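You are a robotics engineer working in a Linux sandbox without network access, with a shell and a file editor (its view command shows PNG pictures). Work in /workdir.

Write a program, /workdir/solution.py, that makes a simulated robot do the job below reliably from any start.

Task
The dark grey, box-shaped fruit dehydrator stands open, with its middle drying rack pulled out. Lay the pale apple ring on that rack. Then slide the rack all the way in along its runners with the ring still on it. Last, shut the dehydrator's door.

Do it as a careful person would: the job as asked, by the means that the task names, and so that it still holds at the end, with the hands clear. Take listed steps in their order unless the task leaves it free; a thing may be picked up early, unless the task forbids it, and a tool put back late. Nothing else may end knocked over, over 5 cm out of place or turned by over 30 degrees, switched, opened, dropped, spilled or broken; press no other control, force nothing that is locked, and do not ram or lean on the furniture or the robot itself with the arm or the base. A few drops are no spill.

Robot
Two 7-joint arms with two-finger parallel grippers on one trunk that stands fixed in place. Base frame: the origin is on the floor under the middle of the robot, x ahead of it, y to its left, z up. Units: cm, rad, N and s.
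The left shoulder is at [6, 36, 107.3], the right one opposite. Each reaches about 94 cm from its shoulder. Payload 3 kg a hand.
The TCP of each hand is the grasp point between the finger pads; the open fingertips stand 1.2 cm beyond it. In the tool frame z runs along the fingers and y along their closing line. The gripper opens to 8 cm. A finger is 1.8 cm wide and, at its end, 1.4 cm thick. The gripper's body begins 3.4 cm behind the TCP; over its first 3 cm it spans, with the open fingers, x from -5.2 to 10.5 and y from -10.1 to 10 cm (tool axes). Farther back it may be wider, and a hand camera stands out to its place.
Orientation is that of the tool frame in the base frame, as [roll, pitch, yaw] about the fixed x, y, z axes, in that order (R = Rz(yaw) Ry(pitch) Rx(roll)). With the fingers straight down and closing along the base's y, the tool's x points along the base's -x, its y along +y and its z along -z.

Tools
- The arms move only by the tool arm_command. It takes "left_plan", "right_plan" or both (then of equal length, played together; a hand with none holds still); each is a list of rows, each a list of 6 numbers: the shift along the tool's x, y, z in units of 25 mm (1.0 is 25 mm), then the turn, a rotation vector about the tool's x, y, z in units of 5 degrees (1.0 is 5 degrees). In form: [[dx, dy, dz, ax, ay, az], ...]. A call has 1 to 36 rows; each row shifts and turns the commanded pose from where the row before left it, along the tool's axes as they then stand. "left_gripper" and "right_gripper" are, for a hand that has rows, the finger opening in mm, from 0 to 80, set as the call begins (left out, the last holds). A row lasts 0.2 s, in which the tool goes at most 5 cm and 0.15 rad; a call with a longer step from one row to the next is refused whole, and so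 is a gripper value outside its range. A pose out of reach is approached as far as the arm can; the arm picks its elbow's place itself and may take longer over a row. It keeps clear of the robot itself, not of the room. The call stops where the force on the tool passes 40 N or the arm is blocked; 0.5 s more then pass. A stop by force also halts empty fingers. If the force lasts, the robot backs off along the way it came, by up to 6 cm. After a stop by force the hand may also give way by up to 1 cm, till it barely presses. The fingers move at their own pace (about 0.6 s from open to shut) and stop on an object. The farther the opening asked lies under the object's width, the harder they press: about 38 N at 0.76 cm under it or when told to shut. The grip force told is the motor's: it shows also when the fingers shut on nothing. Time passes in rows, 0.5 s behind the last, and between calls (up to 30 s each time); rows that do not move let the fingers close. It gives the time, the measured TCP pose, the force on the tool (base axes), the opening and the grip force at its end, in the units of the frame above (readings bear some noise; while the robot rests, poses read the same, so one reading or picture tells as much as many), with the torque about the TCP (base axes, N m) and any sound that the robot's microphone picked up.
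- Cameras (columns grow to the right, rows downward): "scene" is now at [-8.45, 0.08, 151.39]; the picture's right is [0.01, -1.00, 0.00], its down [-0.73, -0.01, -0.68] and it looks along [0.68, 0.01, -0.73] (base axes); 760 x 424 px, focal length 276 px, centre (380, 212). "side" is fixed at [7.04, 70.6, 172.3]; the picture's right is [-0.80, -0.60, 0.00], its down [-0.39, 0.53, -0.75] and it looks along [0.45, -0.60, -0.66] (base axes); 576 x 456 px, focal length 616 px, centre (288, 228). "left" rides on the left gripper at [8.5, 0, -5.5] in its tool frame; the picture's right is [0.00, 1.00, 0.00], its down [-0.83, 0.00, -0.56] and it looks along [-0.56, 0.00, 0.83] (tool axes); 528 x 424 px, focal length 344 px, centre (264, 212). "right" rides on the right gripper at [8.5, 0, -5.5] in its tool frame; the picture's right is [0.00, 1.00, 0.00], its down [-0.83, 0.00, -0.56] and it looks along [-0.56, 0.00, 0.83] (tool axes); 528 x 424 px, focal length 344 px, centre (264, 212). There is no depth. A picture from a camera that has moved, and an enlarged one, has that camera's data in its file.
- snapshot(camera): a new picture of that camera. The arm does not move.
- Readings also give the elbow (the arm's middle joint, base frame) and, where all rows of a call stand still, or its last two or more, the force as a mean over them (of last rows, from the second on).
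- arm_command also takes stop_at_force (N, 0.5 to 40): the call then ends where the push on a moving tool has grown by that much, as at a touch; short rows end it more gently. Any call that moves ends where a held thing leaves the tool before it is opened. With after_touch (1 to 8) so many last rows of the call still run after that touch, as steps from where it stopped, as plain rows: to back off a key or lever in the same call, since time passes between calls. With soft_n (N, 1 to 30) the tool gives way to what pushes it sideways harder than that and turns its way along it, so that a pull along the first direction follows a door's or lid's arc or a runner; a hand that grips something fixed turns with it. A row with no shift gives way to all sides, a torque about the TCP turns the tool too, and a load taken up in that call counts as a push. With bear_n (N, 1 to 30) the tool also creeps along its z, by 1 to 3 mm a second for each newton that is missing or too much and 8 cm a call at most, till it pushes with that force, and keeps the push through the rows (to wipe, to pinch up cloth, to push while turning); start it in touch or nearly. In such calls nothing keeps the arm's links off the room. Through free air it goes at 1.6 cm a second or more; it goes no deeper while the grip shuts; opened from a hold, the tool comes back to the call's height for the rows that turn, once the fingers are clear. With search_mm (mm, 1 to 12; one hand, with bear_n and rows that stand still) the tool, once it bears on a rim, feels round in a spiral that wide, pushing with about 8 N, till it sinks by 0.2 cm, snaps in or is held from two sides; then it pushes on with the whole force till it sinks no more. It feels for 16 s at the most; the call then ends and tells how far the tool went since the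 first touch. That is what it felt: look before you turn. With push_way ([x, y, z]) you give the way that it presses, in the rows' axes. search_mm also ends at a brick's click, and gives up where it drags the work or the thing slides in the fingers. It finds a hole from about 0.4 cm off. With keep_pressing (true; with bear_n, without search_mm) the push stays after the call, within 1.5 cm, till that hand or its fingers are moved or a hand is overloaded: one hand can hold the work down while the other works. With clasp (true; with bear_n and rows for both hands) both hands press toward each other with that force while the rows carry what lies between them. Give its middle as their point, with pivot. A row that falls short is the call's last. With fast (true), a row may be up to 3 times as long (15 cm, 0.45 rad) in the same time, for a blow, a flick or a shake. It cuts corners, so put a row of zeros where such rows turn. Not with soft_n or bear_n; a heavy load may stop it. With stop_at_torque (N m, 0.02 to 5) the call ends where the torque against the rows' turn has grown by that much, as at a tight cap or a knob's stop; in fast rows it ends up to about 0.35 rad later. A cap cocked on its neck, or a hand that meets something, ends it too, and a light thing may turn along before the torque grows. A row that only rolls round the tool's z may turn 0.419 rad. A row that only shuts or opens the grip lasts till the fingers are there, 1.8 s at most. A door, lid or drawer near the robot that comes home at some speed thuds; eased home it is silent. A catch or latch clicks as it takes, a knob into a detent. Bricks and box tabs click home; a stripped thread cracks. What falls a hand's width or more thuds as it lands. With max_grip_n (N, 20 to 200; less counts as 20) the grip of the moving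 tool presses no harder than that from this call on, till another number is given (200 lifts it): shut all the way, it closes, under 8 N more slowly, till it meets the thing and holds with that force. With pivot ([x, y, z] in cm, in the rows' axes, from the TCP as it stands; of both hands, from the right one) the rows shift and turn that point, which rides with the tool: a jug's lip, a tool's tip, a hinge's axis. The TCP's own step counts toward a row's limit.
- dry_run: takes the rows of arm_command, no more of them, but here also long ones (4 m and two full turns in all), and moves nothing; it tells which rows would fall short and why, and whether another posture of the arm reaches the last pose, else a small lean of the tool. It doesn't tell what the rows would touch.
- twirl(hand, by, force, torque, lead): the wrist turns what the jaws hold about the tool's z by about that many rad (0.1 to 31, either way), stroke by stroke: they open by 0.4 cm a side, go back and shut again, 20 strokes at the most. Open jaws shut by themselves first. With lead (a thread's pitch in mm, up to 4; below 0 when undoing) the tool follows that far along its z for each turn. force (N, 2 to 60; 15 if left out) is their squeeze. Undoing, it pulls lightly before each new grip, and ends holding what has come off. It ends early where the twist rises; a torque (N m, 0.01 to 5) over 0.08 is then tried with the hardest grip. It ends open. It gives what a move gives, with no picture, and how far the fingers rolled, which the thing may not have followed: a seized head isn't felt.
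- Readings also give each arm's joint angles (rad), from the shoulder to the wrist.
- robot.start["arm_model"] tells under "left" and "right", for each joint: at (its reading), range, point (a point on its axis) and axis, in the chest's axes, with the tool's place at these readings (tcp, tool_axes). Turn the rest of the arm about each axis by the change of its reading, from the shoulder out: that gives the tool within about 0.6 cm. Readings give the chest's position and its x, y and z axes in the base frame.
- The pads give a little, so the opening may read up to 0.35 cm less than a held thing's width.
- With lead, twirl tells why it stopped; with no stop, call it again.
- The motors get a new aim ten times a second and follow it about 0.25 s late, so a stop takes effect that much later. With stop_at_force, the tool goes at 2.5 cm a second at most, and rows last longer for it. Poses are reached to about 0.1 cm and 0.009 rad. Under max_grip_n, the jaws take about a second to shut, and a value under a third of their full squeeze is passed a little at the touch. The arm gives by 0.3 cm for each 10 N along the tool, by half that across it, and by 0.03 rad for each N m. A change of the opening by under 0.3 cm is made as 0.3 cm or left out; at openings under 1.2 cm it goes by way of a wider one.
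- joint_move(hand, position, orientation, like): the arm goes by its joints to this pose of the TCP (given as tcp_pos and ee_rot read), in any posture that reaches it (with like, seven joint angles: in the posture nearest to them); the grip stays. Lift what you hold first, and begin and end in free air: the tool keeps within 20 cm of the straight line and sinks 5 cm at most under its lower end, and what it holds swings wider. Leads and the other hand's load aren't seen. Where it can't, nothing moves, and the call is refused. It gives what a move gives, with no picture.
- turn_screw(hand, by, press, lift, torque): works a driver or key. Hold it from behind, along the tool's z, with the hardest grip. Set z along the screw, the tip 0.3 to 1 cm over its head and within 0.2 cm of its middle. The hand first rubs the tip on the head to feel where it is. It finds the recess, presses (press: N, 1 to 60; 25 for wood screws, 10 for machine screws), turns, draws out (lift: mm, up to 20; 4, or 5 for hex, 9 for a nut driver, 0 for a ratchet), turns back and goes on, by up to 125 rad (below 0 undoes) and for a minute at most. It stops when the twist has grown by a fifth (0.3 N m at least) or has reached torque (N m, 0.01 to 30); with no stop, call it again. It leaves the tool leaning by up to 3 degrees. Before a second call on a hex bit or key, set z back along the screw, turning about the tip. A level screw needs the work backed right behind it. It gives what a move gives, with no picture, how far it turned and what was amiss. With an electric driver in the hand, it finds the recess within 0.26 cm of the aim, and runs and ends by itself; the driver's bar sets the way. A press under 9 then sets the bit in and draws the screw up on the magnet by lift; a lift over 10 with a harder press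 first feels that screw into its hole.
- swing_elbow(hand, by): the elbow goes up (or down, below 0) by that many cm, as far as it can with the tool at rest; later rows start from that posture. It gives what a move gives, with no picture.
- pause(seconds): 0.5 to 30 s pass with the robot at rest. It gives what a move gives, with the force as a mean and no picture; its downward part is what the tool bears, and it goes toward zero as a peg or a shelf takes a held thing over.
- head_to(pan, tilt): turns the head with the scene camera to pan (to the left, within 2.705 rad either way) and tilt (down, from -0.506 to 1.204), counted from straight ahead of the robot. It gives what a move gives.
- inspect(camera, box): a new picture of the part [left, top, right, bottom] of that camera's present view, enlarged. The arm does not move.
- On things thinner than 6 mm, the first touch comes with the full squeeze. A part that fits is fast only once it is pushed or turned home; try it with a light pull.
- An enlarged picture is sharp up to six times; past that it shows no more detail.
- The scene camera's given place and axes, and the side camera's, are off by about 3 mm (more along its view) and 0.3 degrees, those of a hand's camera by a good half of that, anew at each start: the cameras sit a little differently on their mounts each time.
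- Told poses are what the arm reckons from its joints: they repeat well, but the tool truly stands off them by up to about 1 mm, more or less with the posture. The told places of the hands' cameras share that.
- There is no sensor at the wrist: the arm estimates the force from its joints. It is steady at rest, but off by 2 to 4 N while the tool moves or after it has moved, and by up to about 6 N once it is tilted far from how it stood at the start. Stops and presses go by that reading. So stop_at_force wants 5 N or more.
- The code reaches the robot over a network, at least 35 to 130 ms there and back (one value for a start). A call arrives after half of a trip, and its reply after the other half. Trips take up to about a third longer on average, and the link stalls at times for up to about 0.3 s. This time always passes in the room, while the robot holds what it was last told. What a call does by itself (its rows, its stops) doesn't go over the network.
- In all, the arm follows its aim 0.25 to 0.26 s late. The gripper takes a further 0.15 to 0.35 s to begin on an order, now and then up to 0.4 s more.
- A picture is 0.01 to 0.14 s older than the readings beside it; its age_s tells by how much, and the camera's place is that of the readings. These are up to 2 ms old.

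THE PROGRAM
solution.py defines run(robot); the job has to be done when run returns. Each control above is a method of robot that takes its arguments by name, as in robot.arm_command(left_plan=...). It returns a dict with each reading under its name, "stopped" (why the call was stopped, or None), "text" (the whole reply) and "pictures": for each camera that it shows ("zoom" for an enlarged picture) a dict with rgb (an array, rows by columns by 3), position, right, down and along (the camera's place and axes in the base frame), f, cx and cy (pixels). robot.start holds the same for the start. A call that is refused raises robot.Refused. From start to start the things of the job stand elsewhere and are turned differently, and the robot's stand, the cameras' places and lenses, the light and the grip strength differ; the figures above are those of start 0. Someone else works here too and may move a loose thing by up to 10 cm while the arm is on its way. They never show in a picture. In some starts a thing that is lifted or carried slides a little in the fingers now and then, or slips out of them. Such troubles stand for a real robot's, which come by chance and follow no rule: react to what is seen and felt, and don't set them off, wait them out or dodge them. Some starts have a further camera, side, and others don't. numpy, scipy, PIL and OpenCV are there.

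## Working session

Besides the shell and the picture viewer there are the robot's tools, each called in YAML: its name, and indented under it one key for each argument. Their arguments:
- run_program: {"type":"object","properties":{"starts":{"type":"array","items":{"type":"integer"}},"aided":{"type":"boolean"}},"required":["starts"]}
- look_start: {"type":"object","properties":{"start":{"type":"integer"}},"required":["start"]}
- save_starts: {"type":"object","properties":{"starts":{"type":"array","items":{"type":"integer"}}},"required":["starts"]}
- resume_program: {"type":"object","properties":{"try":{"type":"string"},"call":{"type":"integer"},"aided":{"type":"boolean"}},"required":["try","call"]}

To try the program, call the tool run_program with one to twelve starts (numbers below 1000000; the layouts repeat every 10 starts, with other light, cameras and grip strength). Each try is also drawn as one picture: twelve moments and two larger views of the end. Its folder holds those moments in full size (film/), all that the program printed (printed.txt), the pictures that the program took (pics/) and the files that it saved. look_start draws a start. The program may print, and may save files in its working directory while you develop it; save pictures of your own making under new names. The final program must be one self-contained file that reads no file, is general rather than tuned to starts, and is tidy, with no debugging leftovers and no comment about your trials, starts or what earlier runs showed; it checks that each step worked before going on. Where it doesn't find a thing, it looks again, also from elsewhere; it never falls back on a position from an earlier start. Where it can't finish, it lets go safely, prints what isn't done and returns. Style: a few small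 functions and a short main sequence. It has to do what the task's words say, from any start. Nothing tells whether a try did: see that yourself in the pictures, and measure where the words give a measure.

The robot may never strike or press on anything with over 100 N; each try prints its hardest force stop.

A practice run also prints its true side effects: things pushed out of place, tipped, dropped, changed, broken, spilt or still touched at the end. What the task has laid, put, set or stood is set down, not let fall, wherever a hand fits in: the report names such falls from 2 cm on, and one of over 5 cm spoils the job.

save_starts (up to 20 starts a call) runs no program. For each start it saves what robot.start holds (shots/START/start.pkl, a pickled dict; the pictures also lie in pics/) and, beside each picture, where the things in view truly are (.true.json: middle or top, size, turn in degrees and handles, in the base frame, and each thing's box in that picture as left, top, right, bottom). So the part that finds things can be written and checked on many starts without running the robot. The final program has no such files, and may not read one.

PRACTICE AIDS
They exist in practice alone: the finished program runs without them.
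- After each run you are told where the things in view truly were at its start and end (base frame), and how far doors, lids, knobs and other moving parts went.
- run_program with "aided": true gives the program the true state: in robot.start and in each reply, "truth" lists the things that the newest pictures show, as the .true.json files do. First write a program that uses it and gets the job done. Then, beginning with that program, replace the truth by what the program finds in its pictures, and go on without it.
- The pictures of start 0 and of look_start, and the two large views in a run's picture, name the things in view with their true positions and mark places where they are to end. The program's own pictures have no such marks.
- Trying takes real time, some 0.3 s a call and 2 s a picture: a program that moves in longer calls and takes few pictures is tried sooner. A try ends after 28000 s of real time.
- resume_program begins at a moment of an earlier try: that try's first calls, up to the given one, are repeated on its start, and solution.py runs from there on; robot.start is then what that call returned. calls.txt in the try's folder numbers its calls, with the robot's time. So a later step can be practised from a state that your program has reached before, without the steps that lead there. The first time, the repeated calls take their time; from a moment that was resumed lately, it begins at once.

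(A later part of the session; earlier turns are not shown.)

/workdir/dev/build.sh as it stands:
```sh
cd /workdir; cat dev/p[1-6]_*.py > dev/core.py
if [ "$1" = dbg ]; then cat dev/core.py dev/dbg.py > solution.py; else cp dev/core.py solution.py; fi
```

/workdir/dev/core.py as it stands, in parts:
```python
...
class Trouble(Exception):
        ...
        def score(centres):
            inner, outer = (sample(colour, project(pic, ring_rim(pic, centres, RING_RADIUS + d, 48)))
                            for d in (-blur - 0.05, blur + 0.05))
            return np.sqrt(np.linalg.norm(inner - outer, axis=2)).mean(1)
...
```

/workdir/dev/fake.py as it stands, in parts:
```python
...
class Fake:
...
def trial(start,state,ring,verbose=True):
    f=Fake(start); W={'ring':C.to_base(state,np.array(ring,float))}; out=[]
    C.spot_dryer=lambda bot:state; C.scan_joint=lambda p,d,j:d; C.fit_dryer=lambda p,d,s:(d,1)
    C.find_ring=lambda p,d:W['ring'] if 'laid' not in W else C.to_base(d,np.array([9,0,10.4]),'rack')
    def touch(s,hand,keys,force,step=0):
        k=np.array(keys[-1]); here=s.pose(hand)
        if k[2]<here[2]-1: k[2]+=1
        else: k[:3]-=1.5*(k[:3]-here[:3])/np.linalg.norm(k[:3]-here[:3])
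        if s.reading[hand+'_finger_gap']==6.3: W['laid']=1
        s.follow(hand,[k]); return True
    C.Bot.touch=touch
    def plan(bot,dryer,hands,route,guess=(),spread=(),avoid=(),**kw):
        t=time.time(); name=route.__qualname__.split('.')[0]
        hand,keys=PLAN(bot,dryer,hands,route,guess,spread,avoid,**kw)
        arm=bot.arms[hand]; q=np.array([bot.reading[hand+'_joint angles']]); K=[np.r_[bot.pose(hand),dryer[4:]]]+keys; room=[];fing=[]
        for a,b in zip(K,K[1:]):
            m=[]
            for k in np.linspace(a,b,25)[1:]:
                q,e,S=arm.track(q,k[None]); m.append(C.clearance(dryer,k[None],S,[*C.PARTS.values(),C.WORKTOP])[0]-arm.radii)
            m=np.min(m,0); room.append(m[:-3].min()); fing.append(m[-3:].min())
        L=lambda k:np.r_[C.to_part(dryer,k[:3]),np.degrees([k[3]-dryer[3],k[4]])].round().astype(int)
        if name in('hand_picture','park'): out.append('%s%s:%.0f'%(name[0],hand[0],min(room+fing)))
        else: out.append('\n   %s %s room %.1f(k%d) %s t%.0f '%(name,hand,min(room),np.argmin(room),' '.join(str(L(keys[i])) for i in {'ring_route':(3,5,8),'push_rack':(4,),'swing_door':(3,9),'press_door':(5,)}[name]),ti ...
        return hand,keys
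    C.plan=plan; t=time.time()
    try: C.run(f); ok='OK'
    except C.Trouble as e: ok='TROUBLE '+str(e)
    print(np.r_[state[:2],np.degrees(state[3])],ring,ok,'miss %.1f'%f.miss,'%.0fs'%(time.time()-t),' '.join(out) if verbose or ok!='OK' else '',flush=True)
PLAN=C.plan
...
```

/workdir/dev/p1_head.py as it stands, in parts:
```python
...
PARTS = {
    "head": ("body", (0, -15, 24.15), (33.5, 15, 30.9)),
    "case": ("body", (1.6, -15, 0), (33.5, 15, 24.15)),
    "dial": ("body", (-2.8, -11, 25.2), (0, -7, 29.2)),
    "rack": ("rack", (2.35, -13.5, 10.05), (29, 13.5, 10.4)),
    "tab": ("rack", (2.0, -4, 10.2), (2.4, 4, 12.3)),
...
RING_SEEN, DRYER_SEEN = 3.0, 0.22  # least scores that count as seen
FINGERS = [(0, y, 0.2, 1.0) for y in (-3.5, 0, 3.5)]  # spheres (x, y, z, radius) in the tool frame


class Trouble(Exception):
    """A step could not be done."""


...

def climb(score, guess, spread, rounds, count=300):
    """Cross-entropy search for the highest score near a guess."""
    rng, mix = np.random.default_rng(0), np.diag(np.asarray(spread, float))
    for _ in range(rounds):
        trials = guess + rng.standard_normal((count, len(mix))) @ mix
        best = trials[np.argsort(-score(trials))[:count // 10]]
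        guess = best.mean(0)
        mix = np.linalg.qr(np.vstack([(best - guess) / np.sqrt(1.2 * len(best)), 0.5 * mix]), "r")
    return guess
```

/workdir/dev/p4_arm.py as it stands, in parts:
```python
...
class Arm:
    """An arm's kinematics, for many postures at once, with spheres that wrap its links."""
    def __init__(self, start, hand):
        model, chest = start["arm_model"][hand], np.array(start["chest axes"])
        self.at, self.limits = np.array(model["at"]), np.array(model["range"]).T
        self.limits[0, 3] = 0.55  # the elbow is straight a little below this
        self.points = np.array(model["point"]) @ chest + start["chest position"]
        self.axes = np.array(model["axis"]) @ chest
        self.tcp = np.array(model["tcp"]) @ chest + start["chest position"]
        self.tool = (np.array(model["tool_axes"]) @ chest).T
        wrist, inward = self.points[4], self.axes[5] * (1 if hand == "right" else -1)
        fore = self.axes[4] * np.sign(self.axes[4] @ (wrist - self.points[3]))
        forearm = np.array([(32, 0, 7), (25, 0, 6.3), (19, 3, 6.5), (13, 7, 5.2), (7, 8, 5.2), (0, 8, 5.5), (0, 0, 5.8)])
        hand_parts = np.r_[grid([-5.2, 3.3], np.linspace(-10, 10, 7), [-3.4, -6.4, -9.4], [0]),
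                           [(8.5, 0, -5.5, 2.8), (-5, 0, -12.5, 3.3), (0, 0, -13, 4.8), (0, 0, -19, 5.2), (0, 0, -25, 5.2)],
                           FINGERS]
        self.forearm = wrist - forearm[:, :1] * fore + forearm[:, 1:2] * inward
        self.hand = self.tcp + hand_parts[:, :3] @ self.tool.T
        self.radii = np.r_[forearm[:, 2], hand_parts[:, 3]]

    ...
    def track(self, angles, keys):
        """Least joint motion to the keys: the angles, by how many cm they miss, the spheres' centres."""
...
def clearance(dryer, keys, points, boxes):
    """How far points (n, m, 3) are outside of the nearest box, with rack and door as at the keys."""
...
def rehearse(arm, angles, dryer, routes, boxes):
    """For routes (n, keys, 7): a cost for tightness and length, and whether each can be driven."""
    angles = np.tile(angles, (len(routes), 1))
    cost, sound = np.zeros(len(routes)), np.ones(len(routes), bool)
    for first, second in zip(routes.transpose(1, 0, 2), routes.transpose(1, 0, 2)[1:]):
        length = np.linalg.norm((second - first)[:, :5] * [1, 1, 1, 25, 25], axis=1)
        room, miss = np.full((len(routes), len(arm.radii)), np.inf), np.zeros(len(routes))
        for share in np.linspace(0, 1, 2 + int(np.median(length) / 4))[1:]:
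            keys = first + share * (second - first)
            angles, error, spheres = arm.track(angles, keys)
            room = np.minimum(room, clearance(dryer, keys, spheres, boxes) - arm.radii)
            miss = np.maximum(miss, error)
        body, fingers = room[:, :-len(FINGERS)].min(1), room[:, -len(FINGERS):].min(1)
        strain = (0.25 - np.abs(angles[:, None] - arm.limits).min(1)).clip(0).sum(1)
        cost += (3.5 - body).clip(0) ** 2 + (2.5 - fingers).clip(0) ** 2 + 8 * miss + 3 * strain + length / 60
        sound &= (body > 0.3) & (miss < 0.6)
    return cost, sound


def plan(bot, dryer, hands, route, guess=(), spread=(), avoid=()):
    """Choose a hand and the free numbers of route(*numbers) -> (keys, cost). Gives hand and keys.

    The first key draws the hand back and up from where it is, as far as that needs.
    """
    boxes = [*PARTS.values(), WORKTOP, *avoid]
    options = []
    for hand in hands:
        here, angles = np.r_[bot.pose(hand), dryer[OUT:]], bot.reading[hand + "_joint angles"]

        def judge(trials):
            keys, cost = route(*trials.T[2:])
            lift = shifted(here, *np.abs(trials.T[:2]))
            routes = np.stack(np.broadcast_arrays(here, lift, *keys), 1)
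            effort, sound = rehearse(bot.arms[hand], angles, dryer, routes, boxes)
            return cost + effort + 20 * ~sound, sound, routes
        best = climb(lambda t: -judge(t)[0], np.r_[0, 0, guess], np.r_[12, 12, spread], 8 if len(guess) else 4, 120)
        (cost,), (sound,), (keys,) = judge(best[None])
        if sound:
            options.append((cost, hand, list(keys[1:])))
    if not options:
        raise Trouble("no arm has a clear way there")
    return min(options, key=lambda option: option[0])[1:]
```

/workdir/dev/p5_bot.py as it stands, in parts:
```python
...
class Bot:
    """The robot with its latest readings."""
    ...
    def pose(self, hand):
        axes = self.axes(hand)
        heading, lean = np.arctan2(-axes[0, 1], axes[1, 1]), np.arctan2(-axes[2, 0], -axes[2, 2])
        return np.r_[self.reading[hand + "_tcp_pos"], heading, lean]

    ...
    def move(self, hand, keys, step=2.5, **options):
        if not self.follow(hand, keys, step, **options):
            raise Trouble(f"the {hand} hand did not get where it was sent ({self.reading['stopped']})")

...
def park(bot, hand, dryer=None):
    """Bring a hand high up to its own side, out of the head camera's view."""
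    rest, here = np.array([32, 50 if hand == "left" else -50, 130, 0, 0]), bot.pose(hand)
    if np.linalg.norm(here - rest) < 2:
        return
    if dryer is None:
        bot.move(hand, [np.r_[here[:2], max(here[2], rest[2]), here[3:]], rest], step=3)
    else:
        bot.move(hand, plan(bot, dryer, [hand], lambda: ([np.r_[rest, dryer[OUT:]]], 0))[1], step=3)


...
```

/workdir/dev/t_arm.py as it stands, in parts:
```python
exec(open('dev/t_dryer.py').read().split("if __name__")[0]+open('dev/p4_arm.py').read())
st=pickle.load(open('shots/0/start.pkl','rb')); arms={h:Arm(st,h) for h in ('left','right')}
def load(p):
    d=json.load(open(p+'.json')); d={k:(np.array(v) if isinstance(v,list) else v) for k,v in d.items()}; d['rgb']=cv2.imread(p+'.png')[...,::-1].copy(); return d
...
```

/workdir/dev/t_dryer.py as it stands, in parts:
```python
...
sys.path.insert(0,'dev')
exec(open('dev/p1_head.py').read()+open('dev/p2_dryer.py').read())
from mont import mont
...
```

View /workdir/pics/m.png

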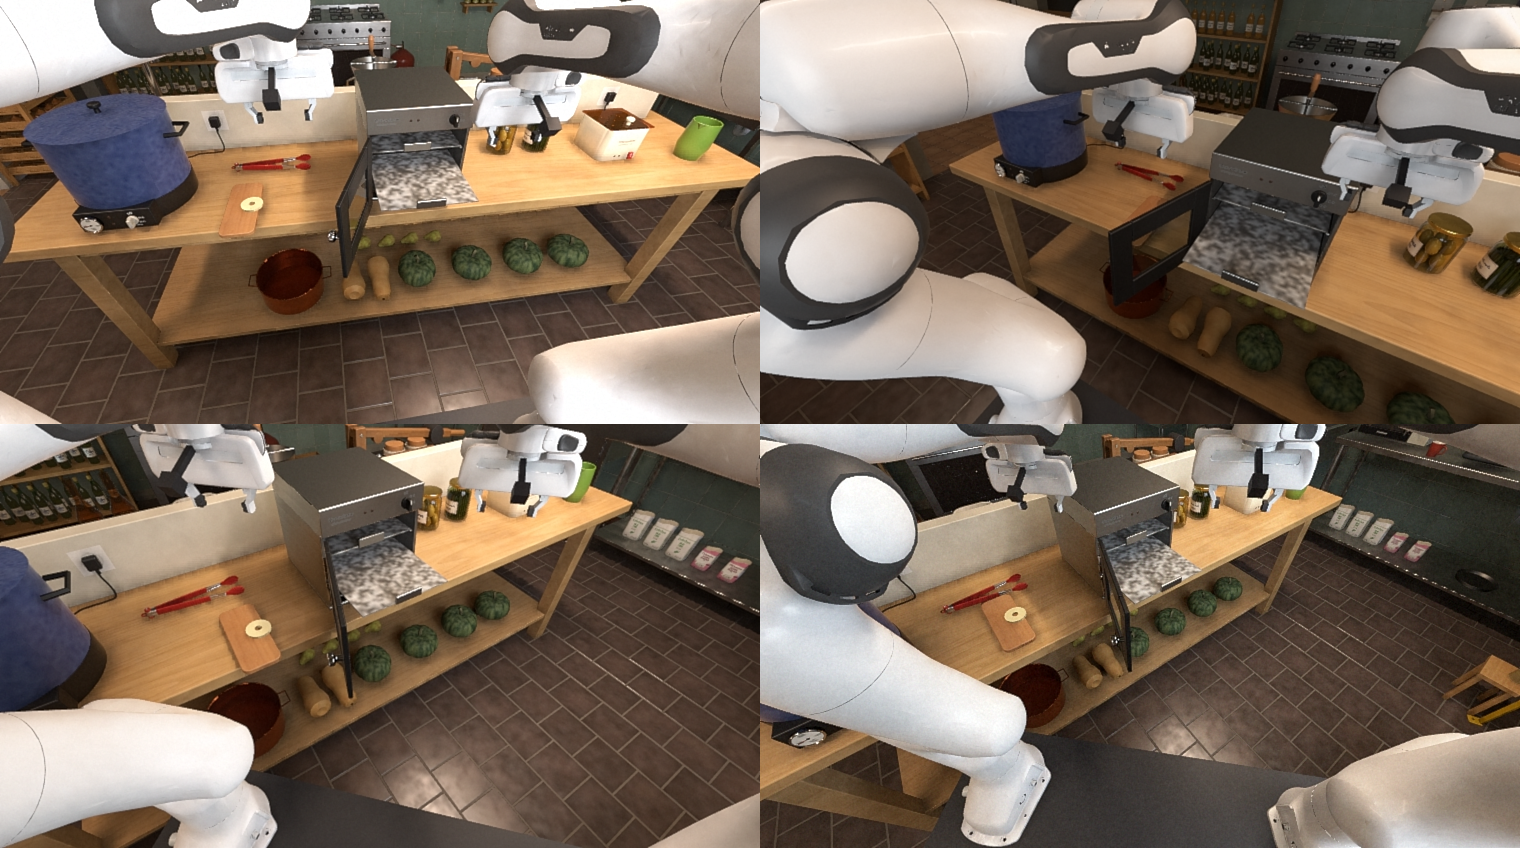

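```bash
cd /workdir; python3 - <<'E'
import re
s=open('dev/p1_head.py').read()
old=s[s.index('def climb'):]
new='''def climb(score, guess, spread, rounds, count=300):
    """Cross-entropy search for the highest score near a guess."""
    rng, mix = np.random.default_rng(0), np.diag(np.asarray(spread, float))
    best = [guess]
    for _ in range(rounds):
        trials = np.vstack([best[0], guess, guess + rng.standard_normal((count, len(mix))) @ mix])
        best = trials[np.argsort(-score(trials))[:count // 10]]
        guess = best.mean(0)
        mix = np.linalg.qr(np.vstack([(best - guess) / np.sqrt(1.2 * len(best)), 0.5 * mix]), "r")
    return best[0]
'''
open('dev/p1_head.py','w').write(s.replace(old,new))
s=open('dev/fake.py').read()
s=s.replace("        hand,keys=PLAN(bot,dryer,hands,route,guess,spread,avoid,**kw)\n","""        try: hand,keys=PLAN(bot,dryer,hands,route,guess,spread,avoid,**kw)
        except C.Trouble:
            out.append('\\n  FAIL %s %s'%(name,[(h,np.round(bot.pose(h),1),np.round(bot.reading[h+'_joint angles'],2)) for h in hands])); raise
""")
open('dev/fake.py','w').write(s)
E
sh dev/build.sh; export OMP_NUM_THREADS=1; (python3 dev/fake.py 1 6 > /tmp/a.txt &  python3 dev/fake.py 9 8 > /tmp/b.txt; wait); cat /tmp/a.txt /tmp/b.txt; python3 -c "
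import pickle
s=pickle.load(open('shots/1/start.pkl','rb'));print(s['arm_model']['left']['range'])
for i in range(10):
    s=pickle.load(open(f'shots/{i}/start.pkl','rb'));print(s['chest position'],s['left_tcp_pos'],s['right_tcp_pos'],s['left_joint angles'],s['right_joint angles'])"
```

```text
[ 73.5 -25.   -0. ] [ 3.5 50.8  1.4] TROUBLE no arm has a clear way there miss 7.0 32s hr:30 
   ring_route left room 2.0(k8) [ 4 51  3 37 14] [-12  51  27  37  14] [-10   3  12 -23  14] t9  pr:30 hr:30 pl:3 
   push_rack left room 2.2(k4) [ 1  0 11  0 67] t6  pr:30 hr:30 pl:5 
   swing_door left room 2.7(k9) [ -24   25   22 -109   30] [-12  -8  22 -44  30] t6  pr:30 hr:26 
  FAIL park [('left', array([ 61. , -32.8, 116. ,  -0.8,   0.5]), array([ 0.53,  0.92,  0.85,  0.82, -0.85,  1.12,  0.36]))]
[69.61 20.19 45.  ] [ 3.5 35.   1.4] OK miss 0.2 38s hr:30 
   ring_route left room 2.4(k8) [ 4 35  3 41  7] [-8 35 36 41  7] [-11   2  12  -8   7] t8  pr:30 hl:5 
   push_rack right room 0.4(k4) [ 0  0 11  1 51] t5  pl:19 hr:8 
   swing_door left room 3.0(k3) [ -22   24   22 -110   12] [-11  -6  22 -26  12] t6  pr:30 hl:5 
   press_door right room 0.9(k5) [ -1 -12  17  -1  55] t4  pl:22 hr:4 pr:30
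[ 73.5 -25.   -0. ] [10.5 42.   1.4] TROUBLE no arm has a clear way there miss 6.8 31s hr:30 
   ring_route left room 2.0(k8) [10 42  3 35 14] [-11  42  27  35  14] [-10   4  12 -21  14] t8  pr:30 hr:30 pl:3 
   push_rack left room 1.3(k4) [ 1  0 11  4 74] t6  pr:30 hr:30 pl:6 
   swing_door left room 1.5(k9) [-19  23  22 -98  24] [-10  -3  22 -35  24] t6  pr:30 hr:26 
  FAIL park [('left', array([ 63.5, -27.7, 116. ,  -0.6,   0.4]), array([ 0.56,  0.79,  0.61,  0.87, -0.63,  1.22,  0.41]))]
[69.61 13.09 45.  ] [10.6 42.   1.4] OK miss 0.1 41s hr:30 
   ring_route left room 2.4(k8) [11 42  3 46  8] [-7 42 39 46  8] [-10   2  12  -6   8] t9  pr:30 hr:30 pl:3 
   push_rack left room 2.1(k4) [ 1  0 11  0 66] t5  pr:30 hr:30 pl:6 
   swing_door left room 2.9(k3) [ -23   25   22 -110   11] [-12  -6  22 -26  11] t6  pr:30 hr:26 pl:5 
   press_door left room 2.3(k6) [ -1 -12  17  -2  69] t4  pr:26 hr:30 pl:3 pr:30
[[-2.86234, 2.86234], [-1.72788, 1.72788], [-2.86234, 2.86234], [0.10472, 3.03687], [-2.86234, 2.86234], [-0.57596, 3.12414], [-3.64774, 2.07694]]
[0.01, 0.0, 107.29] [49.35, 32.43, 117.62] [46.62, -13.39, 127.09] [0.031, -0.396, 0.044, 2.213, 0.016, 1.325, 0.068] [0.314, -0.284, 0.161, 1.861, 0.045, 1.562, 0.469]
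[-0.02, -0.01, 107.28] [55.44, 8.03, 125.05] [49.32, -37.85, 120.12] [0.426, 0.037, 0.093, 1.564, -0.003, 1.543, 0.518] [-0.009, -0.401, -0.028, 2.154, -0.01, 1.388, -0.033]
[-0.0, -0.02, 107.31] [58.61, 34.29, 122.79] [59.58, -6.68, 125.17] [0.042, -0.112, -0.009, 1.794, -0.002, 1.456, 0.033] [0.452, 0.19, 0.058, 1.358, -0.01, 1.593, 0.51]
[-0.01, 0.01, 107.31] [49.35, 26.05, 116.81] [60.09, -13.89, 125.0] [0.089, -0.367, 0.117, 2.204, 0.044, 1.302, 0.187] [0.305, 0.093, 0.089, 1.494, -0.009, 1.555, 0.394]
[-0.01, -0.01, 107.28] [58.59, 27.92, 127.1] [58.73, -14.53, 119.67] [0.063, -0.07, 0.084, 1.637, 0.007, 1.574, 0.147] [0.304, 0.021, 0.084, 1.721, -0.002, 1.4, 0.389]
[-0.02, 0.01, 107.3] [42.73, 34.69, 122.94] [50.83, -7.26, 119.67] [0.063, -0.597, -0.021, 2.238, -0.012, 1.501, 0.047] [0.478, -0.096, 0.089, 1.857, 0.009, 1.381, 0.565]
[-0.01, 0.01, 107.3] [41.71, 40.66, 125.66] [58.04, -8.46, 122.35] [-0.021, -0.607, -0.077, 2.173, -0.04, 1.574, -0.086] [0.405, 0.093, 0.087, 1.562, -0.009, 1.487, 0.492]
[0.01, 0.02, 107.29] [43.41, 29.15, 119.21] [59.7, -6.71, 122.27] [0.112, -0.569, 0.054, 2.311, 0.03, 1.4, 0.148] [0.422, 0.175, 0.087, 1.456, -0.016, 1.513, 0.51]
[0.0, -0.01, 107.29] [57.75, 37.13, 118.86] [47.55, -9.7, 127.13] [-0.009, -0.141, -0.012, 1.929, -0.002, 1.356, -0.021] [0.452, -0.199, 0.099, 1.777, 0.019, 1.562, 0.548]
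[-0.0, -0.02, 107.3] [47.92, 7.96, 121.31] [44.21, -29.79, 123.68] [0.445, -0.183, 0.131, 1.909, 0.023, 1.412, 0.571] [0.047, -0.536, 0.086, 2.169, 0.044, 1.504, 0.117]
```

```bash
cd /workdir; cat > /tmp/d.py <<'E'
import pickle,sys,numpy as np
sys.path.insert(0,'dev'); import core as C
np.set_printoptions(suppress=True,linewidth=220,precision=2)
st=pickle.load(open('shots/1/start.pkl','rb')); arm=C.Arm(st,'left')
q=np.array([[ 0.53,  0.92,  0.85,  0.82, -0.85,  1.12,  0.36]])
a=np.array([ 61. , -32.8, 116. ,  -0.77,   0.52,0,.45]); b=np.array([32,50,130,0,0,0,.45]); d=np.array([73.5,-25,86,0,0,.45])
for k in np.linspace(a,b,24):
    q,e,S=arm.track(q,k[None]); print(k[:5],q[0],e,(C.clearance(d,k[None],S,[*C.PARTS.values(),C.WORKTOP])[0]-arm.radii).min())
print(arm.points, arm.axes, arm.at)
E
python3 /tmp/d.py
```

```text
[ 61.   -32.8  116.    -0.77   0.52] [ 0.75  1.12  0.8   0.63 -0.84  1.26  0.23] [17.14] 0.9513296174368298
[ 59.74 -29.2  116.61  -0.74   0.5 ] [ 0.51  0.91  0.85  0.83 -0.82  1.15  0.4 ] [0.68] 6.399275863808246
[ 58.48 -25.6  117.22  -0.7    0.47] [ 0.36  0.76  0.9   1.08 -0.78  1.1   0.47] [0.06] 8.429381587320183
[ 57.22 -22.   117.83  -0.67   0.45] [ 0.22  0.64  0.95  1.28 -0.73  1.07  0.51] [0.01] 9.822474361617628
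[ 55.96 -18.4  118.43  -0.64   0.43] [ 0.08  0.52  1.01  1.44 -0.66  1.04  0.53] [0.01] 11.228249556478842
[ 54.7  -14.8  119.04  -0.6    0.41] [-0.07  0.4   1.08  1.58 -0.56  1.02  0.52] [0.] 12.73768596710316
[ 53.43 -11.2  119.65  -0.57   0.38] [-0.24  0.27  1.16  1.7  -0.43  0.99  0.47] [0.01] 15.04714315558803
[ 52.17  -7.6  120.26  -0.54   0.36] [-0.46  0.07  1.27  1.81 -0.2   0.96  0.34] [0.1] 17.946902171494383
[ 50.91  -4.   120.87  -0.5    0.34] [-0.58 -0.26  1.21  1.9   0.23  1.    0.07] [0.32] 21.056663429405422
[ 49.65  -0.4  121.48  -0.47   0.32] [-0.48 -0.37  1.04  1.97  0.32  1.06 -0.  ] [0.05] 23.75048190518679
[ 48.39   3.2  122.09  -0.44   0.29] [-0.42 -0.46  0.91  2.04  0.38  1.12 -0.06] [0.01] 26.339637788031737
[ 47.13   6.8  122.7   -0.4    0.27] [-0.38 -0.54  0.81  2.09  0.41  1.18 -0.1 ] [0.] 28.75852623674914
[ 45.87  10.4  123.3   -0.37   0.25] [-0.36 -0.61  0.72  2.14  0.42  1.24 -0.14] [0.] 30.948181203821846
[ 44.61  14.   123.91  -0.33   0.23] [-0.35 -0.67  0.65  2.18  0.42  1.3  -0.17] [0.] 33.09112414971752
[ 43.35  17.6  124.52  -0.3    0.2 ] [-0.35 -0.72  0.57  2.21  0.41  1.36 -0.2 ] [0.] 35.502001709899076
[ 42.09  21.2  125.13  -0.27   0.18] [-0.35 -0.76  0.5   2.24  0.38  1.42 -0.24] [0.] 38.13592227635079
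[ 40.83  24.8  125.74  -0.23   0.16] [-0.37 -0.8   0.44  2.26  0.35  1.48 -0.27] [0.] 40.95545311693806
[ 39.57  28.4  126.35  -0.2    0.14] [-0.38 -0.82  0.37  2.27  0.31  1.53 -0.3 ] [0.] 43.9300962109941
[ 38.3   32.   126.96  -0.17   0.11] [-0.41 -0.83  0.31  2.27  0.27  1.58 -0.33] [0.] 47.03530897173736
[ 37.04  35.6  127.57  -0.13   0.09] [-0.43 -0.84  0.25  2.26  0.22  1.62 -0.37] [0.] 48.38192645809894
[ 35.78  39.2  128.17  -0.1    0.07] [-0.46 -0.83  0.19  2.24  0.17  1.66 -0.41] [0.] 49.65280690789739
[ 34.52  42.8  128.78  -0.07   0.05] [-0.49 -0.82  0.14  2.22  0.12  1.69 -0.45] [0.] 50.93682454938609
[ 33.26  46.4  129.39  -0.03   0.02] [-0.52 -0.79  0.08  2.19  0.07  1.72 -0.48] [0.] 52.232979927738114
[ 32.  50. 130.   0.   0.] [-0.55 -0.76  0.03  2.15  0.02  1.74 -0.52] [0.] 53.54034222156614
[[  5.98  35.99 107.28]
 [  5.98  35.99 107.28]
 [  7.01  35.52 138.86]
 [ 14.18  31.44 138.56]
 [ 47.76  12.37 145.73]
 [ 47.76  12.37 145.73]
 [ 55.41   8.02 135.03]] [[ 0.    0.   -1.  ]
 [ 0.41  0.91  0.  ]
 [-0.03  0.01 -1.  ]
 [ 0.49  0.87 -0.  ]
 [-0.87  0.49  0.03]
 [ 0.49  0.87  0.  ]
 [-0.   -0.    1.  ]] [ 0.43  0.04  0.09  1.56 -0.    1.54  0.52]
```

```bash
cd /workdir; python3 - <<'E'
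s=open('dev/p4_arm.py').read()
s=s.replace("""        strain = (0.25 - np.abs(angles[:, None] - arm.limits).min(1)).clip(0).sum(1)
        cost += (3.5 - body).clip(0) ** 2 + (2.5 - fingers).clip(0) ** 2 + 8 * miss + 3 * strain + length / 60
""","""        strain = ((0.4 - np.abs(angles[:, None] - arm.limits).min(1)).clip(0) ** 2).sum(1)
        cost += (3.5 - body).clip(0) ** 2 + (2.5 - fingers).clip(0) ** 2 + 8 * miss + 40 * strain + length / 60
""")
s=s.replace("""        (cost,), (sound,), (keys,) = judge(best[None])
""","""        (cost,), (sound,), (keys,) = judge(best[None])
        LOG("   option", hand, round(cost, 1), sound, best.round(2))
""")
open('dev/p4_arm.py','w').write(s)
s=open('dev/p5_bot.py').read()
s=s.replace("bot.move(hand, [np.r_[here[:2], max(here[2], rest[2]), here[3:]], rest], step=3)","bot.move(hand, [rest], step=3)")
open('dev/p5_bot.py','w').write(s)
s=open('dev/p1_head.py').read()
s=s.replace("class Trouble(","def LOG(*a):\n    pass\n\n\nclass Trouble(")
open('dev/p1_head.py','w').write(s)
s=open('dev/fake.py').read()
s=s.replace("    C.Bot.touch=touch\n","    C.Bot.touch=touch; opts=[]; C.LOG=lambda *a:opts.append('%s%.0f%s'%(a[1][0],a[2],'' if a[3] else '!'))\n")
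s=s.replace("        t=time.time(); name=route","        t=time.time(); opts.clear(); name=route")
s=s.replace("else: out.append('\\n   %s %s room %.1f(k%d) %s t%.0f '%(name,hand,","else: out.append('\\n   %s %s room %.1f(k%d) %s t%.0f '%(name,hand+str(opts),")
open('dev/fake.py','w').write(s)
E
sh dev/build.sh; export OMP_NUM_THREADS=1; (python3 dev/fake.py 1 6 0 2 4 > /tmp/a.txt &  python3 dev/fake.py 9 8 5 3 7 > /tmp/b.txt; wait); cat /tmp/a.txt /tmp/b.txt
```

```text
[ 73.5 -25.   -0. ] [ 3.5 50.8  1.4] TROUBLE no arm has a clear way there miss 7.0 31s hr:30 
   ring_route left['l19', 'r1037!'] room 1.9(k8) [ 4 51  3 37 15] [-13  51  27  37  15] [-10   3  12 -23  15] t9  pr:30 hr:30 pl:3 
   push_rack left['l22', 'r61!'] room 2.3(k4) [ 1  0 11  0 69] t6  pr:30 hr:30 pl:5 
   swing_door left['l50', 'r88'] room 3.5(k9) [ -21   24   22 -103   29] [-11  -5  22 -32  29] t6  pr:30 hr:26 
  FAIL park [('left', array([ 62.3, -30.2, 116. ,  -0.6,   0.5]), array([ 0.62,  0.95,  0.76,  0.67, -0.86,  1.22,  0.52]))]
[69.61 20.19 45.  ] [ 3.5 35.   1.4] OK miss 0.2 37s hr:30 
   ring_route left['l13', 'r675!'] room 2.4(k8) [ 4 35  3 41  8] [-8 35 35 41  8] [-10   2  12  -7   8] t8  pr:30 hl:5 
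   push_rack right['l90!', 'r34'] room 0.3(k4) [ 0  0 11  1 51] t5  pl:19 hr:8 
   swing_door left['l36', 'r55'] room 2.4(k9) [ -21   24   22 -110    8] [-11  -5  22 -26   8] t6  pr:30 hl:4 
   press_door right['l50', 'r38'] room 0.8(k5) [ -1 -12  17  -2  55] t4  pl:22 hr:4 pr:30
[58.5 -5.  -0. ] [ 3.5 47.3  1.4] OK miss 0.0 37s hr:28 
   ring_route left['l13', 'r1664!'] room 2.4(k8) [ 4 47  3 41  7] [-9 47 32 41  7] [-10   2  12  -8   7] t9  pr:28 hl:4 
   push_rack right['l25', 'r24'] room 1.2(k4) [ 1  0 11  0 58] t5  pl:19 hr:8 
   swing_door left['l33', 'r89'] room 2.8(k3) [ -23   25   22 -110    9] [-12  -7  22 -26   9] t6  pr:28 hl:5 
   press_door right['l46', 'r41'] room 1.2(k5) [ -1 -12  17  -6  62] t4  pl:26 hr:4 pr:28
[58.5  0.  -0. ] [ 3.5 52.   1.4] OK miss 0.0 34s hr:28 
   ring_route left['l13', 'r5210!'] room 2.4(k8) [ 4 52  3 40  7] [-8 52 35 40  7] [-10   1  12  -8   7] t8  pr:28 hl:5 
   push_rack right['l20', 'r18'] room 1.9(k4) [ 1  0 11  0 64] t5  pl:19 hr:8 
   swing_door left['l33', 'r91'] room 2.9(k3) [ -22   24   22 -110   10] [-12  -6  22 -26  10] t5  pr:28 hl:5 
   press_door right['l48', 'r29'] room 1.8(k5) [ -1 -12  17  -6  68] t4  pl:26 hl:29 pr:3 pl:29
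[58.5 -5.  -0. ] [ 3.5 47.9  1.4] OK miss 0.2 33s hr:28 
   ring_route left['l13', 'r1612!'] room 2.4(k8) [ 4 48  3 43  6] [-8 48 37 43  6] [-10   2  12  -8   6] t8  pr:28 hl:4 
   push_rack left['l24', 'r24'] room 1.4(k4) [ 1  0 11  0 60] t5  hl:8 
   swing_door left['l35', 'r89'] room 2.6(k3) [ -24   25   22 -110    6] [-12  -8  22 -27   6] t6  hl:5 
   press_door right['l49', 'r41'] room 1.2(k5) [ -1 -12  17  -6  62] t4  pl:26 hr:3 pr:28
[ 73.5 -25.   -0. ] [10.5 42.   1.4] TROUBLE no arm has a clear way there miss 6.8 31s hr:30 
   ring_route left['l19', 'r1286!'] room 1.8(k8) [10 42  3 32 16] [-11  42  27  32  16] [-10   3  12 -20  16] t9  pr:30 hr:30 pl:3 
   push_rack left['l42', 'r63!'] room 1.4(k4) [ 1  0 11  4 74] t6  pr:30 hr:30 pl:5 
   swing_door left['l55', 'r88'] room 1.6(k9) [ -19   23   22 -100   26] [-10  -3  22 -37  26] t6  pr:30 hr:26 
  FAIL park [('left', array([ 63.3, -28. , 116. ,  -0.6,   0.5]), array([ 0.66,  0.98,  0.6 ,  0.63, -0.64,  1.26,  0.33]))]
[69.61 13.09 45.  ] [10.6 42.   1.4] OK miss 0.0 40s hr:30 
   ring_route left['l13', 'r1256!'] room 2.4(k8) [11 42  3 41  7] [-8 42 36 41  7] [-11   2  12  -8   7] t8  pr:30 hr:30 pl:3 
   push_rack left['l17', 'r27'] room 2.0(k4) [ 1  0 11  0 65] t5  pr:30 hr:30 pl:6 
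   swing_door left['l35', 'r68'] room 2.6(k3) [ -23   25   22 -110    7] [-12  -6  22 -26   7] t6  pr:30 hr:26 pl:4 
   press_door left['l28', 'r36'] room 2.0(k3) [ -1 -12  17  -1  64] t4  pr:26 hr:30 pl:3 pr:30
[58.5 10.  -0. ] [ 3.5 31.1  1.4] OK miss 0.1 38s hl:19 
   ring_route left['l33', 'r1297!'] room 1.0(k4) [ 4 31  3 93  0] [-9 31 37 93  0] [-10   1  12 -15   0] t9  hr:29 pl:3 
   push_rack right['l31', 'r19'] room 1.6(k4) [ 1  0 11  0 61] t5  hl:19 pr:8 
   swing_door left['l37', 'r120'] room 2.6(k10) [ -22   24   22 -110    7] [-12  -6  22 -26   7] t7  hl:4 
   press_door left['l28', 'r77!'] room 2.4(k5) [ -1 -12  17   6  71] t4  hl:4 pl:28
[58.5  0.  -0. ] [ 3.5 35.9  1.4] OK miss 0.0 33s hr:28 
   ring_route left['l13', 'r564!'] room 2.5(k8) [ 4 36  3 38  6] [-8 36 36 38  6] [-10   2  12  -8   6] t7  pr:28 hl:4 
   push_rack right['l19', 'r18'] room 2.0(k4) [ 1  0 11  0 65] t5  pl:19 hr:8 
   swing_door left['l33', 'r90'] room 2.9(k3) [ -22   24   22 -110   10] [-12  -6  22 -26  10] t5  pr:28 hl:5 
   press_door right['l49', 'r29'] room 1.8(k5) [ -1 -12  17  -6  68] t4  pl:26 hl:29 pr:3 pl:29
[58.5  0.  -0. ] [ 3.5 56.4  1.4] OK miss 0.0 34s hr:28 
   ring_route left['l13', 'r3830!'] room 2.4(k8) [ 4 56  3 42  7] [-7 56 40 42  7] [-10   2  12  -6   7] t8  pr:28 hl:4 
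   push_rack right['l27', 'r18'] room 1.9(k4) [ 1  0 11  0 65] t5  pl:19 hr:8 
   swing_door left['l36', 'r91'] room 2.4(k3) [ -24   25   22 -110    5] [-12  -8  22 -26   5] t5  pr:28 hl:5 
   press_door right['l48', 'r30'] room 1.8(k5) [ -1 -12  17  -6  68] t3  pl:26 hl:29 pr:3 pl:29
```

```bash
cd /workdir; cat > /tmp/d.py <<'E'
import pickle,sys,numpy as np
sys.path.insert(0,'dev'); import core as C, fake as F
np.set_printoptions(suppress=True,linewidth=220,precision=2)
i=int(sys.argv[1])
st=pickle.load(open(f'shots/{i}/start.pkl','rb'))
t=pickle.load(open(f'runs/003_start{i%10}/pics.pkl','rb'))['truth']; d=np.array([*t['O'][:2],86,t['yaw'],0,np.radians(110)])
bot=C.Bot(F.Fake(st)); C.park(bot,'left'); C.park(bot,'right'); C.LOG=print
P=C.plan
def prepare(bot,dryer,route,guess,spread,avoid=(),hands=C.HANDS):
    hand=sys.argv[2]
    _,keys=P(bot,dryer,[hand],route,guess,spread,avoid); arm=bot.arms[hand]
    q=np.array([bot.reading[hand+'_joint angles']]); K=[np.r_[bot.pose(hand),dryer[4:]]]+keys
    for a,b in zip(K,K[1:]):
        m=[]
        for k in np.linspace(a,b,25)[1:]:
            q,e,S=arm.track(q,k[None]); m.append(C.clearance(dryer,k[None],S,[*C.PARTS.values(),C.WORKTOP])[0]-arm.radii)
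        m=np.min(m,0); print(b,q[0],e,m[:-3].min().round(1),m[:-3].argmin(),m[-3:].min().round(1))
    sys.exit()
C.prepare=prepare
if sys.argv[3]=='press_door': d[5]=.45
if sys.argv[3]=='push_rack': d[4]=18
getattr(C,sys.argv[3])(bot,d)
E
OMP_NUM_THREADS=1 python3 /tmp/d.py 1 right swing_door;  OMP_NUM_THREADS=1 python3 /tmp/d.py 6 right push_rack; OMP_NUM_THREADS=1 python3 /tmp/d.py 6 left push_rack
```

```text
   option right 88.4 True [-2.59 -2.31 -0.07 -0.53  0.03 26.4 ]
[ 32.   -50.   134.89  -0.     0.     0.     1.92] [-0.11 -0.72 -0.2   1.97 -0.14  1.87 -0.3 ] [0.] 38.4 25 41.7
[ 50.88   3.87 118.    -0.07   0.03   0.     1.92] [ 0.09  0.14  0.69  1.66 -0.11  1.36  0.87] [0.] 11.9 31 7.7
[ 50.88   3.87 108.    -0.07   0.03   0.     1.92] [ 0.09  0.18  0.68  1.87 -0.15  1.12  0.9 ] [0.] 2.0 31 1.1
[ 49.51   0.11 108.    -0.07   0.03   0.     1.92] [ 0.04  0.04  0.67  2.01 -0.06  1.08  0.81] [0.] 1.9 34 -1.5
[ 47.78  -6.01 108.    -0.15   0.03   0.     1.67] [-0.   -0.14  0.61  2.19  0.07  1.05  0.72] [0.] 2.0 34 -0.3
[ 47.58 -12.36 108.    -0.23   0.03   0.     1.43] [-0.04 -0.26  0.53  2.3   0.13  1.05  0.64] [0.] 1.9 34 -0.4
[ 48.92 -18.58 108.    -0.3    0.03   0.     1.18] [-0.09 -0.3   0.45  2.35  0.13  1.05  0.59] [0.] 2.0 34 -0.9
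[ 51.74 -24.29 108.    -0.38   0.03   0.     0.94] [-0.15 -0.26  0.39  2.32  0.09  1.04  0.56] [0.] 2.2 19 -1.6
[ 55.85 -29.14 108.    -0.46   0.03   0.     0.69] [-0.22 -0.16  0.35  2.23  0.04  1.04  0.56] [0.] 2.2 19 -1.3
[ 61.02 -32.85 108.    -0.53   0.03   0.     0.45] [-0.26 -0.01  0.32  2.06 -0.02  1.06  0.6 ] [0.] 2.2 25 -0.3
[ 58.77 -31.76 108.    -0.53   0.03   0.     0.45] [-0.25 -0.08  0.33  2.14  0.01  1.05  0.61] [0.] 2.2 16 0.3
[ 58.77 -31.76 116.    -0.53   0.03   0.     0.45] [-0.25 -0.12  0.32  1.98  0.02  1.25  0.59] [0.] 2.5 16 2.7
   option right 51.8 False [ 0.17 -1.01  0.03  0.88]
   option left 16.4 True [-0.38  0.19 -0.    1.16]
[ 32.    50.   130.58   0.     0.    18.     1.92] [-0.09 -0.78 -0.22  2.13 -0.16  1.78 -0.28] [0.] 28.9 7 31.9
[ 54.78   5.37 113.4    0.79   1.16  18.     1.92] [-0.96 -1.01  1.49  2.09 -0.16  0.88  1.5 ] [0.] 6.0 49 8.1
[54.78  5.37 97.4   0.79  1.16 18.    1.92] [-1.07 -1.14  1.76  2.17 -0.08  0.72  1.7 ] [0.] 7.9 19 3.8
[68.71 19.3  97.4   0.79  1.16  1.8   1.92] [-1.52 -1.15  1.79  2.11 -0.13  0.37  1.59] [0.] 3.1 49 0.3
[69.99 20.57 97.4   0.79  1.16  0.    1.92] [-1.57 -1.15  1.8   2.09 -0.13  0.35  1.58] [0.] 2.1 25 -0.1
[63.62 14.21 97.4   0.79  1.16  0.    1.92] [-1.34 -1.15  1.77  2.16 -0.11  0.48  1.63] [0.] 2.5 25 0.3
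[ 59.71  10.29 112.     0.79   0.45   0.     1.92] [-1.21 -0.44  1.61  1.95  0.02  1.01  1.22] [0.] 6.6 25 9.1Traceback (most recent call last):
  File "/tmp/d.py", line 22, in <module>
    getattr(C,sys.argv[3])(bot,d)
    ~~~~~~~~~~~~~~~~~~~~~~^^^^^^^
  File "/workdir/dev/core.py", line 648, in push_rack
    hand, (lift, above, start, near, home, back, peer) = prepare(bot, dryer, route, [0, 1.1], [0.2, 0.15])
                                                         ~~~~~~~^^^^^^^^^^^^^^^^^^^^^^^^^^^^^^^^^^^^^^^^^^
  File "/tmp/d.py", line 11, in prepare
    _,keys=P(bot,dryer,[hand],route,guess,spread,avoid); arm=bot.arms[hand]
           ~^^^^^^^^^^^^^^^^^^^^^^^^^^^^^^^^^^^^^^^^^^^
  File "/workdir/dev/core.py", line 404, in plan
    raise Trouble("no arm has a clear way there")
core.Trouble: no arm has a clear way there
```

```bash
cd /workdir; python3 - <<'E'
s=open('dev/p4_arm.py').read()
s=s.replace("""                           FINGERS]""","""                           (0, 0, 0.2, 1.0)]""").replace("""(0, 0, -25, 5.2)],
                           (0, 0, 0.2, 1.0)]""","""(0, 0, -25, 5.2),
                            (0, 0, 0.2, 1.0)]]""")
s=s.replace("room[:, :-len(FINGERS)].min(1), room[:, -len(FINGERS):].min(1)","room[:, :-1].min(1), room[:, -1]")
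s=s.replace("        if sound:\n","        if sound or UNSOUND:\n")
open('dev/p4_arm.py','w').write(s)
s=open('dev/p1_head.py').read()
s=s.replace("FINGERS = [(0, y, 0.2, 1.0) for y in (-3.5, 0, 3.5)]  # spheres (x, y, z, radius) in the tool frame\n","UNSOUND = False\n")
open('dev/p1_head.py','w').write(s)
for f in ('dev/fake.py','/tmp/d.py'):
    s=open(f).read().replace('m[:-3]','m[:-1]').replace('m[-3:]','m[-1:]'); open(f,'w').write(s)
E
sh dev/build.sh; sed -i 's/^P=C.plan/P=C.plan; C.UNSOUND=True/' /tmp/d.py;  OMP_NUM_THREADS=1 python3 /tmp/d.py 6 right push_rack; OMP_NUM_THREADS=1 python3 /tmp/d.py 1 right push_rack;  OMP_NUM_THREADS=1 python3 /tmp/d.py 1 right press_door
```

```text
   option right 50.8 False [ 0.25 -0.39  0.04  0.88]
[ 32.   -50.   130.64  -0.     0.    18.     1.92] [ 0.15 -0.83 -0.34  2.12 -0.26  1.81 -0.15] [0.] 62.0 46 68.8
[ 54.73   5.32 113.4    0.82   0.88  18.     1.92] [ 1.05 -0.   -0.26  2.24  0.75  0.04 -0.77] [0.07] 12.9 46 14.8
[54.73  5.32 97.4   0.82  0.88 18.    1.92] [ 1.08  0.31 -0.3   2.02  2.28  0.1  -2.23] [0.] 6.8 13 3.9
[68.66 19.25 97.4   0.82  0.88  1.8   1.92] [ 1.02  0.83 -0.3   1.39  1.23  0.15 -1.07] [0.] 1.9 7 0.4
[69.93 20.52 97.4   0.82  0.88  0.    1.92] [ 1.03  0.9  -0.34  1.3   1.18  0.19 -0.97] [0.] 0.1 7 -0.0
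[63.57 14.15 97.4   0.82  0.88  0.    1.92] [ 0.92  0.61 -0.11  1.65  1.58  0.03 -1.53] [0.] 0.5 7 0.4
[ 59.71  10.29 112.     0.82   0.45   0.     1.92] [ 1.42  0.35 -0.8   1.75  0.45  0.74 -0.39] [0.] 6.1 7 9.2
   option right 61.3 False [-1.46  8.94 -0.01  0.84]
[ 32.   -50.   140.39  -0.     0.    18.     1.92] [-0.1  -0.62 -0.2   1.75 -0.13  2.   -0.32] [0.] 38.5 25 42.8
[ 52.49 -25.   113.4   -0.01   0.84  18.     1.92] [-0.18 -0.57  0.45  2.76  0.    0.08  0.32] [0.] 12.6 46 14.7
[ 52.49 -25.    97.4   -0.01   0.84  18.     1.92] [-1.14 -0.3   1.48  2.86  0.1  -0.47  0.37] [0.] 6.6 19 3.9
[ 72.19 -25.    97.4   -0.01   0.84   1.8    1.92] [-2.34 -0.46  2.43  2.22 -0.32 -0.28  0.63] [0.] 1.8 25 0.4
[ 73.99 -25.    97.4   -0.01   0.84   0.     1.92] [-2.42 -0.49  2.49  2.15 -0.34 -0.25  0.64] [0.] 0.0 25 -0.0
[ 64.99 -25.    97.4   -0.01   0.84   0.     1.92] [-1.99 -0.38  2.14  2.47 -0.19 -0.37  0.55] [0.] 0.4 25 0.3
[ 59.5  -25.   112.    -0.01   0.45   0.     1.92] [-0.61 -0.33  0.8   2.34  0.24  0.6   0.06] [0.] 6.0 25 9.2
   option right 46.7 True [-0.82 -0.02 -0.06  0.91]
[ 32.   -50.   130.84  -0.     0.     0.     0.45] [-0.11 -0.77 -0.21  2.12 -0.15  1.78 -0.29] [0.] 33.8 25 36.7
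[ 53.15 -30.85 115.89  -0.29   0.91   0.     0.45] [-0.44 -0.67  0.57  2.74 -0.16  0.15  0.62] [0.] 15.0 34 10.3
[ 56.92 -31.97 102.8   -0.29   0.91   0.     0.45] [-1.18 -0.52  1.29  2.76 -0.2  -0.29  0.79] [0.] 4.5 13 2.7
[ 65.23 -35.74 102.8   -0.19   0.91   0.     0.26] [-1.83 -0.36  1.75  2.5  -0.35 -0.35  0.69] [0.] 1.0 13 0.4
[ 70.24 -36.84 102.8   -0.1    0.91   0.     0.07] [-2.35 -0.33  2.2   2.31 -0.58 -0.35  0.75] [0.] 0.8 25 0.4
[ 72.13 -37.   102.8   -0.06   0.91   0.     0.  ] [-2.55 -0.34  2.37  2.22 -0.69 -0.33  0.8 ] [0.] 0.4 25 0.4
[ 66.13 -37.   102.8   -0.06   0.91   0.     0.  ] [-2.17 -0.25  2.02  2.46 -0.52 -0.4   0.62] [0.] 0.6 20 0.7
```

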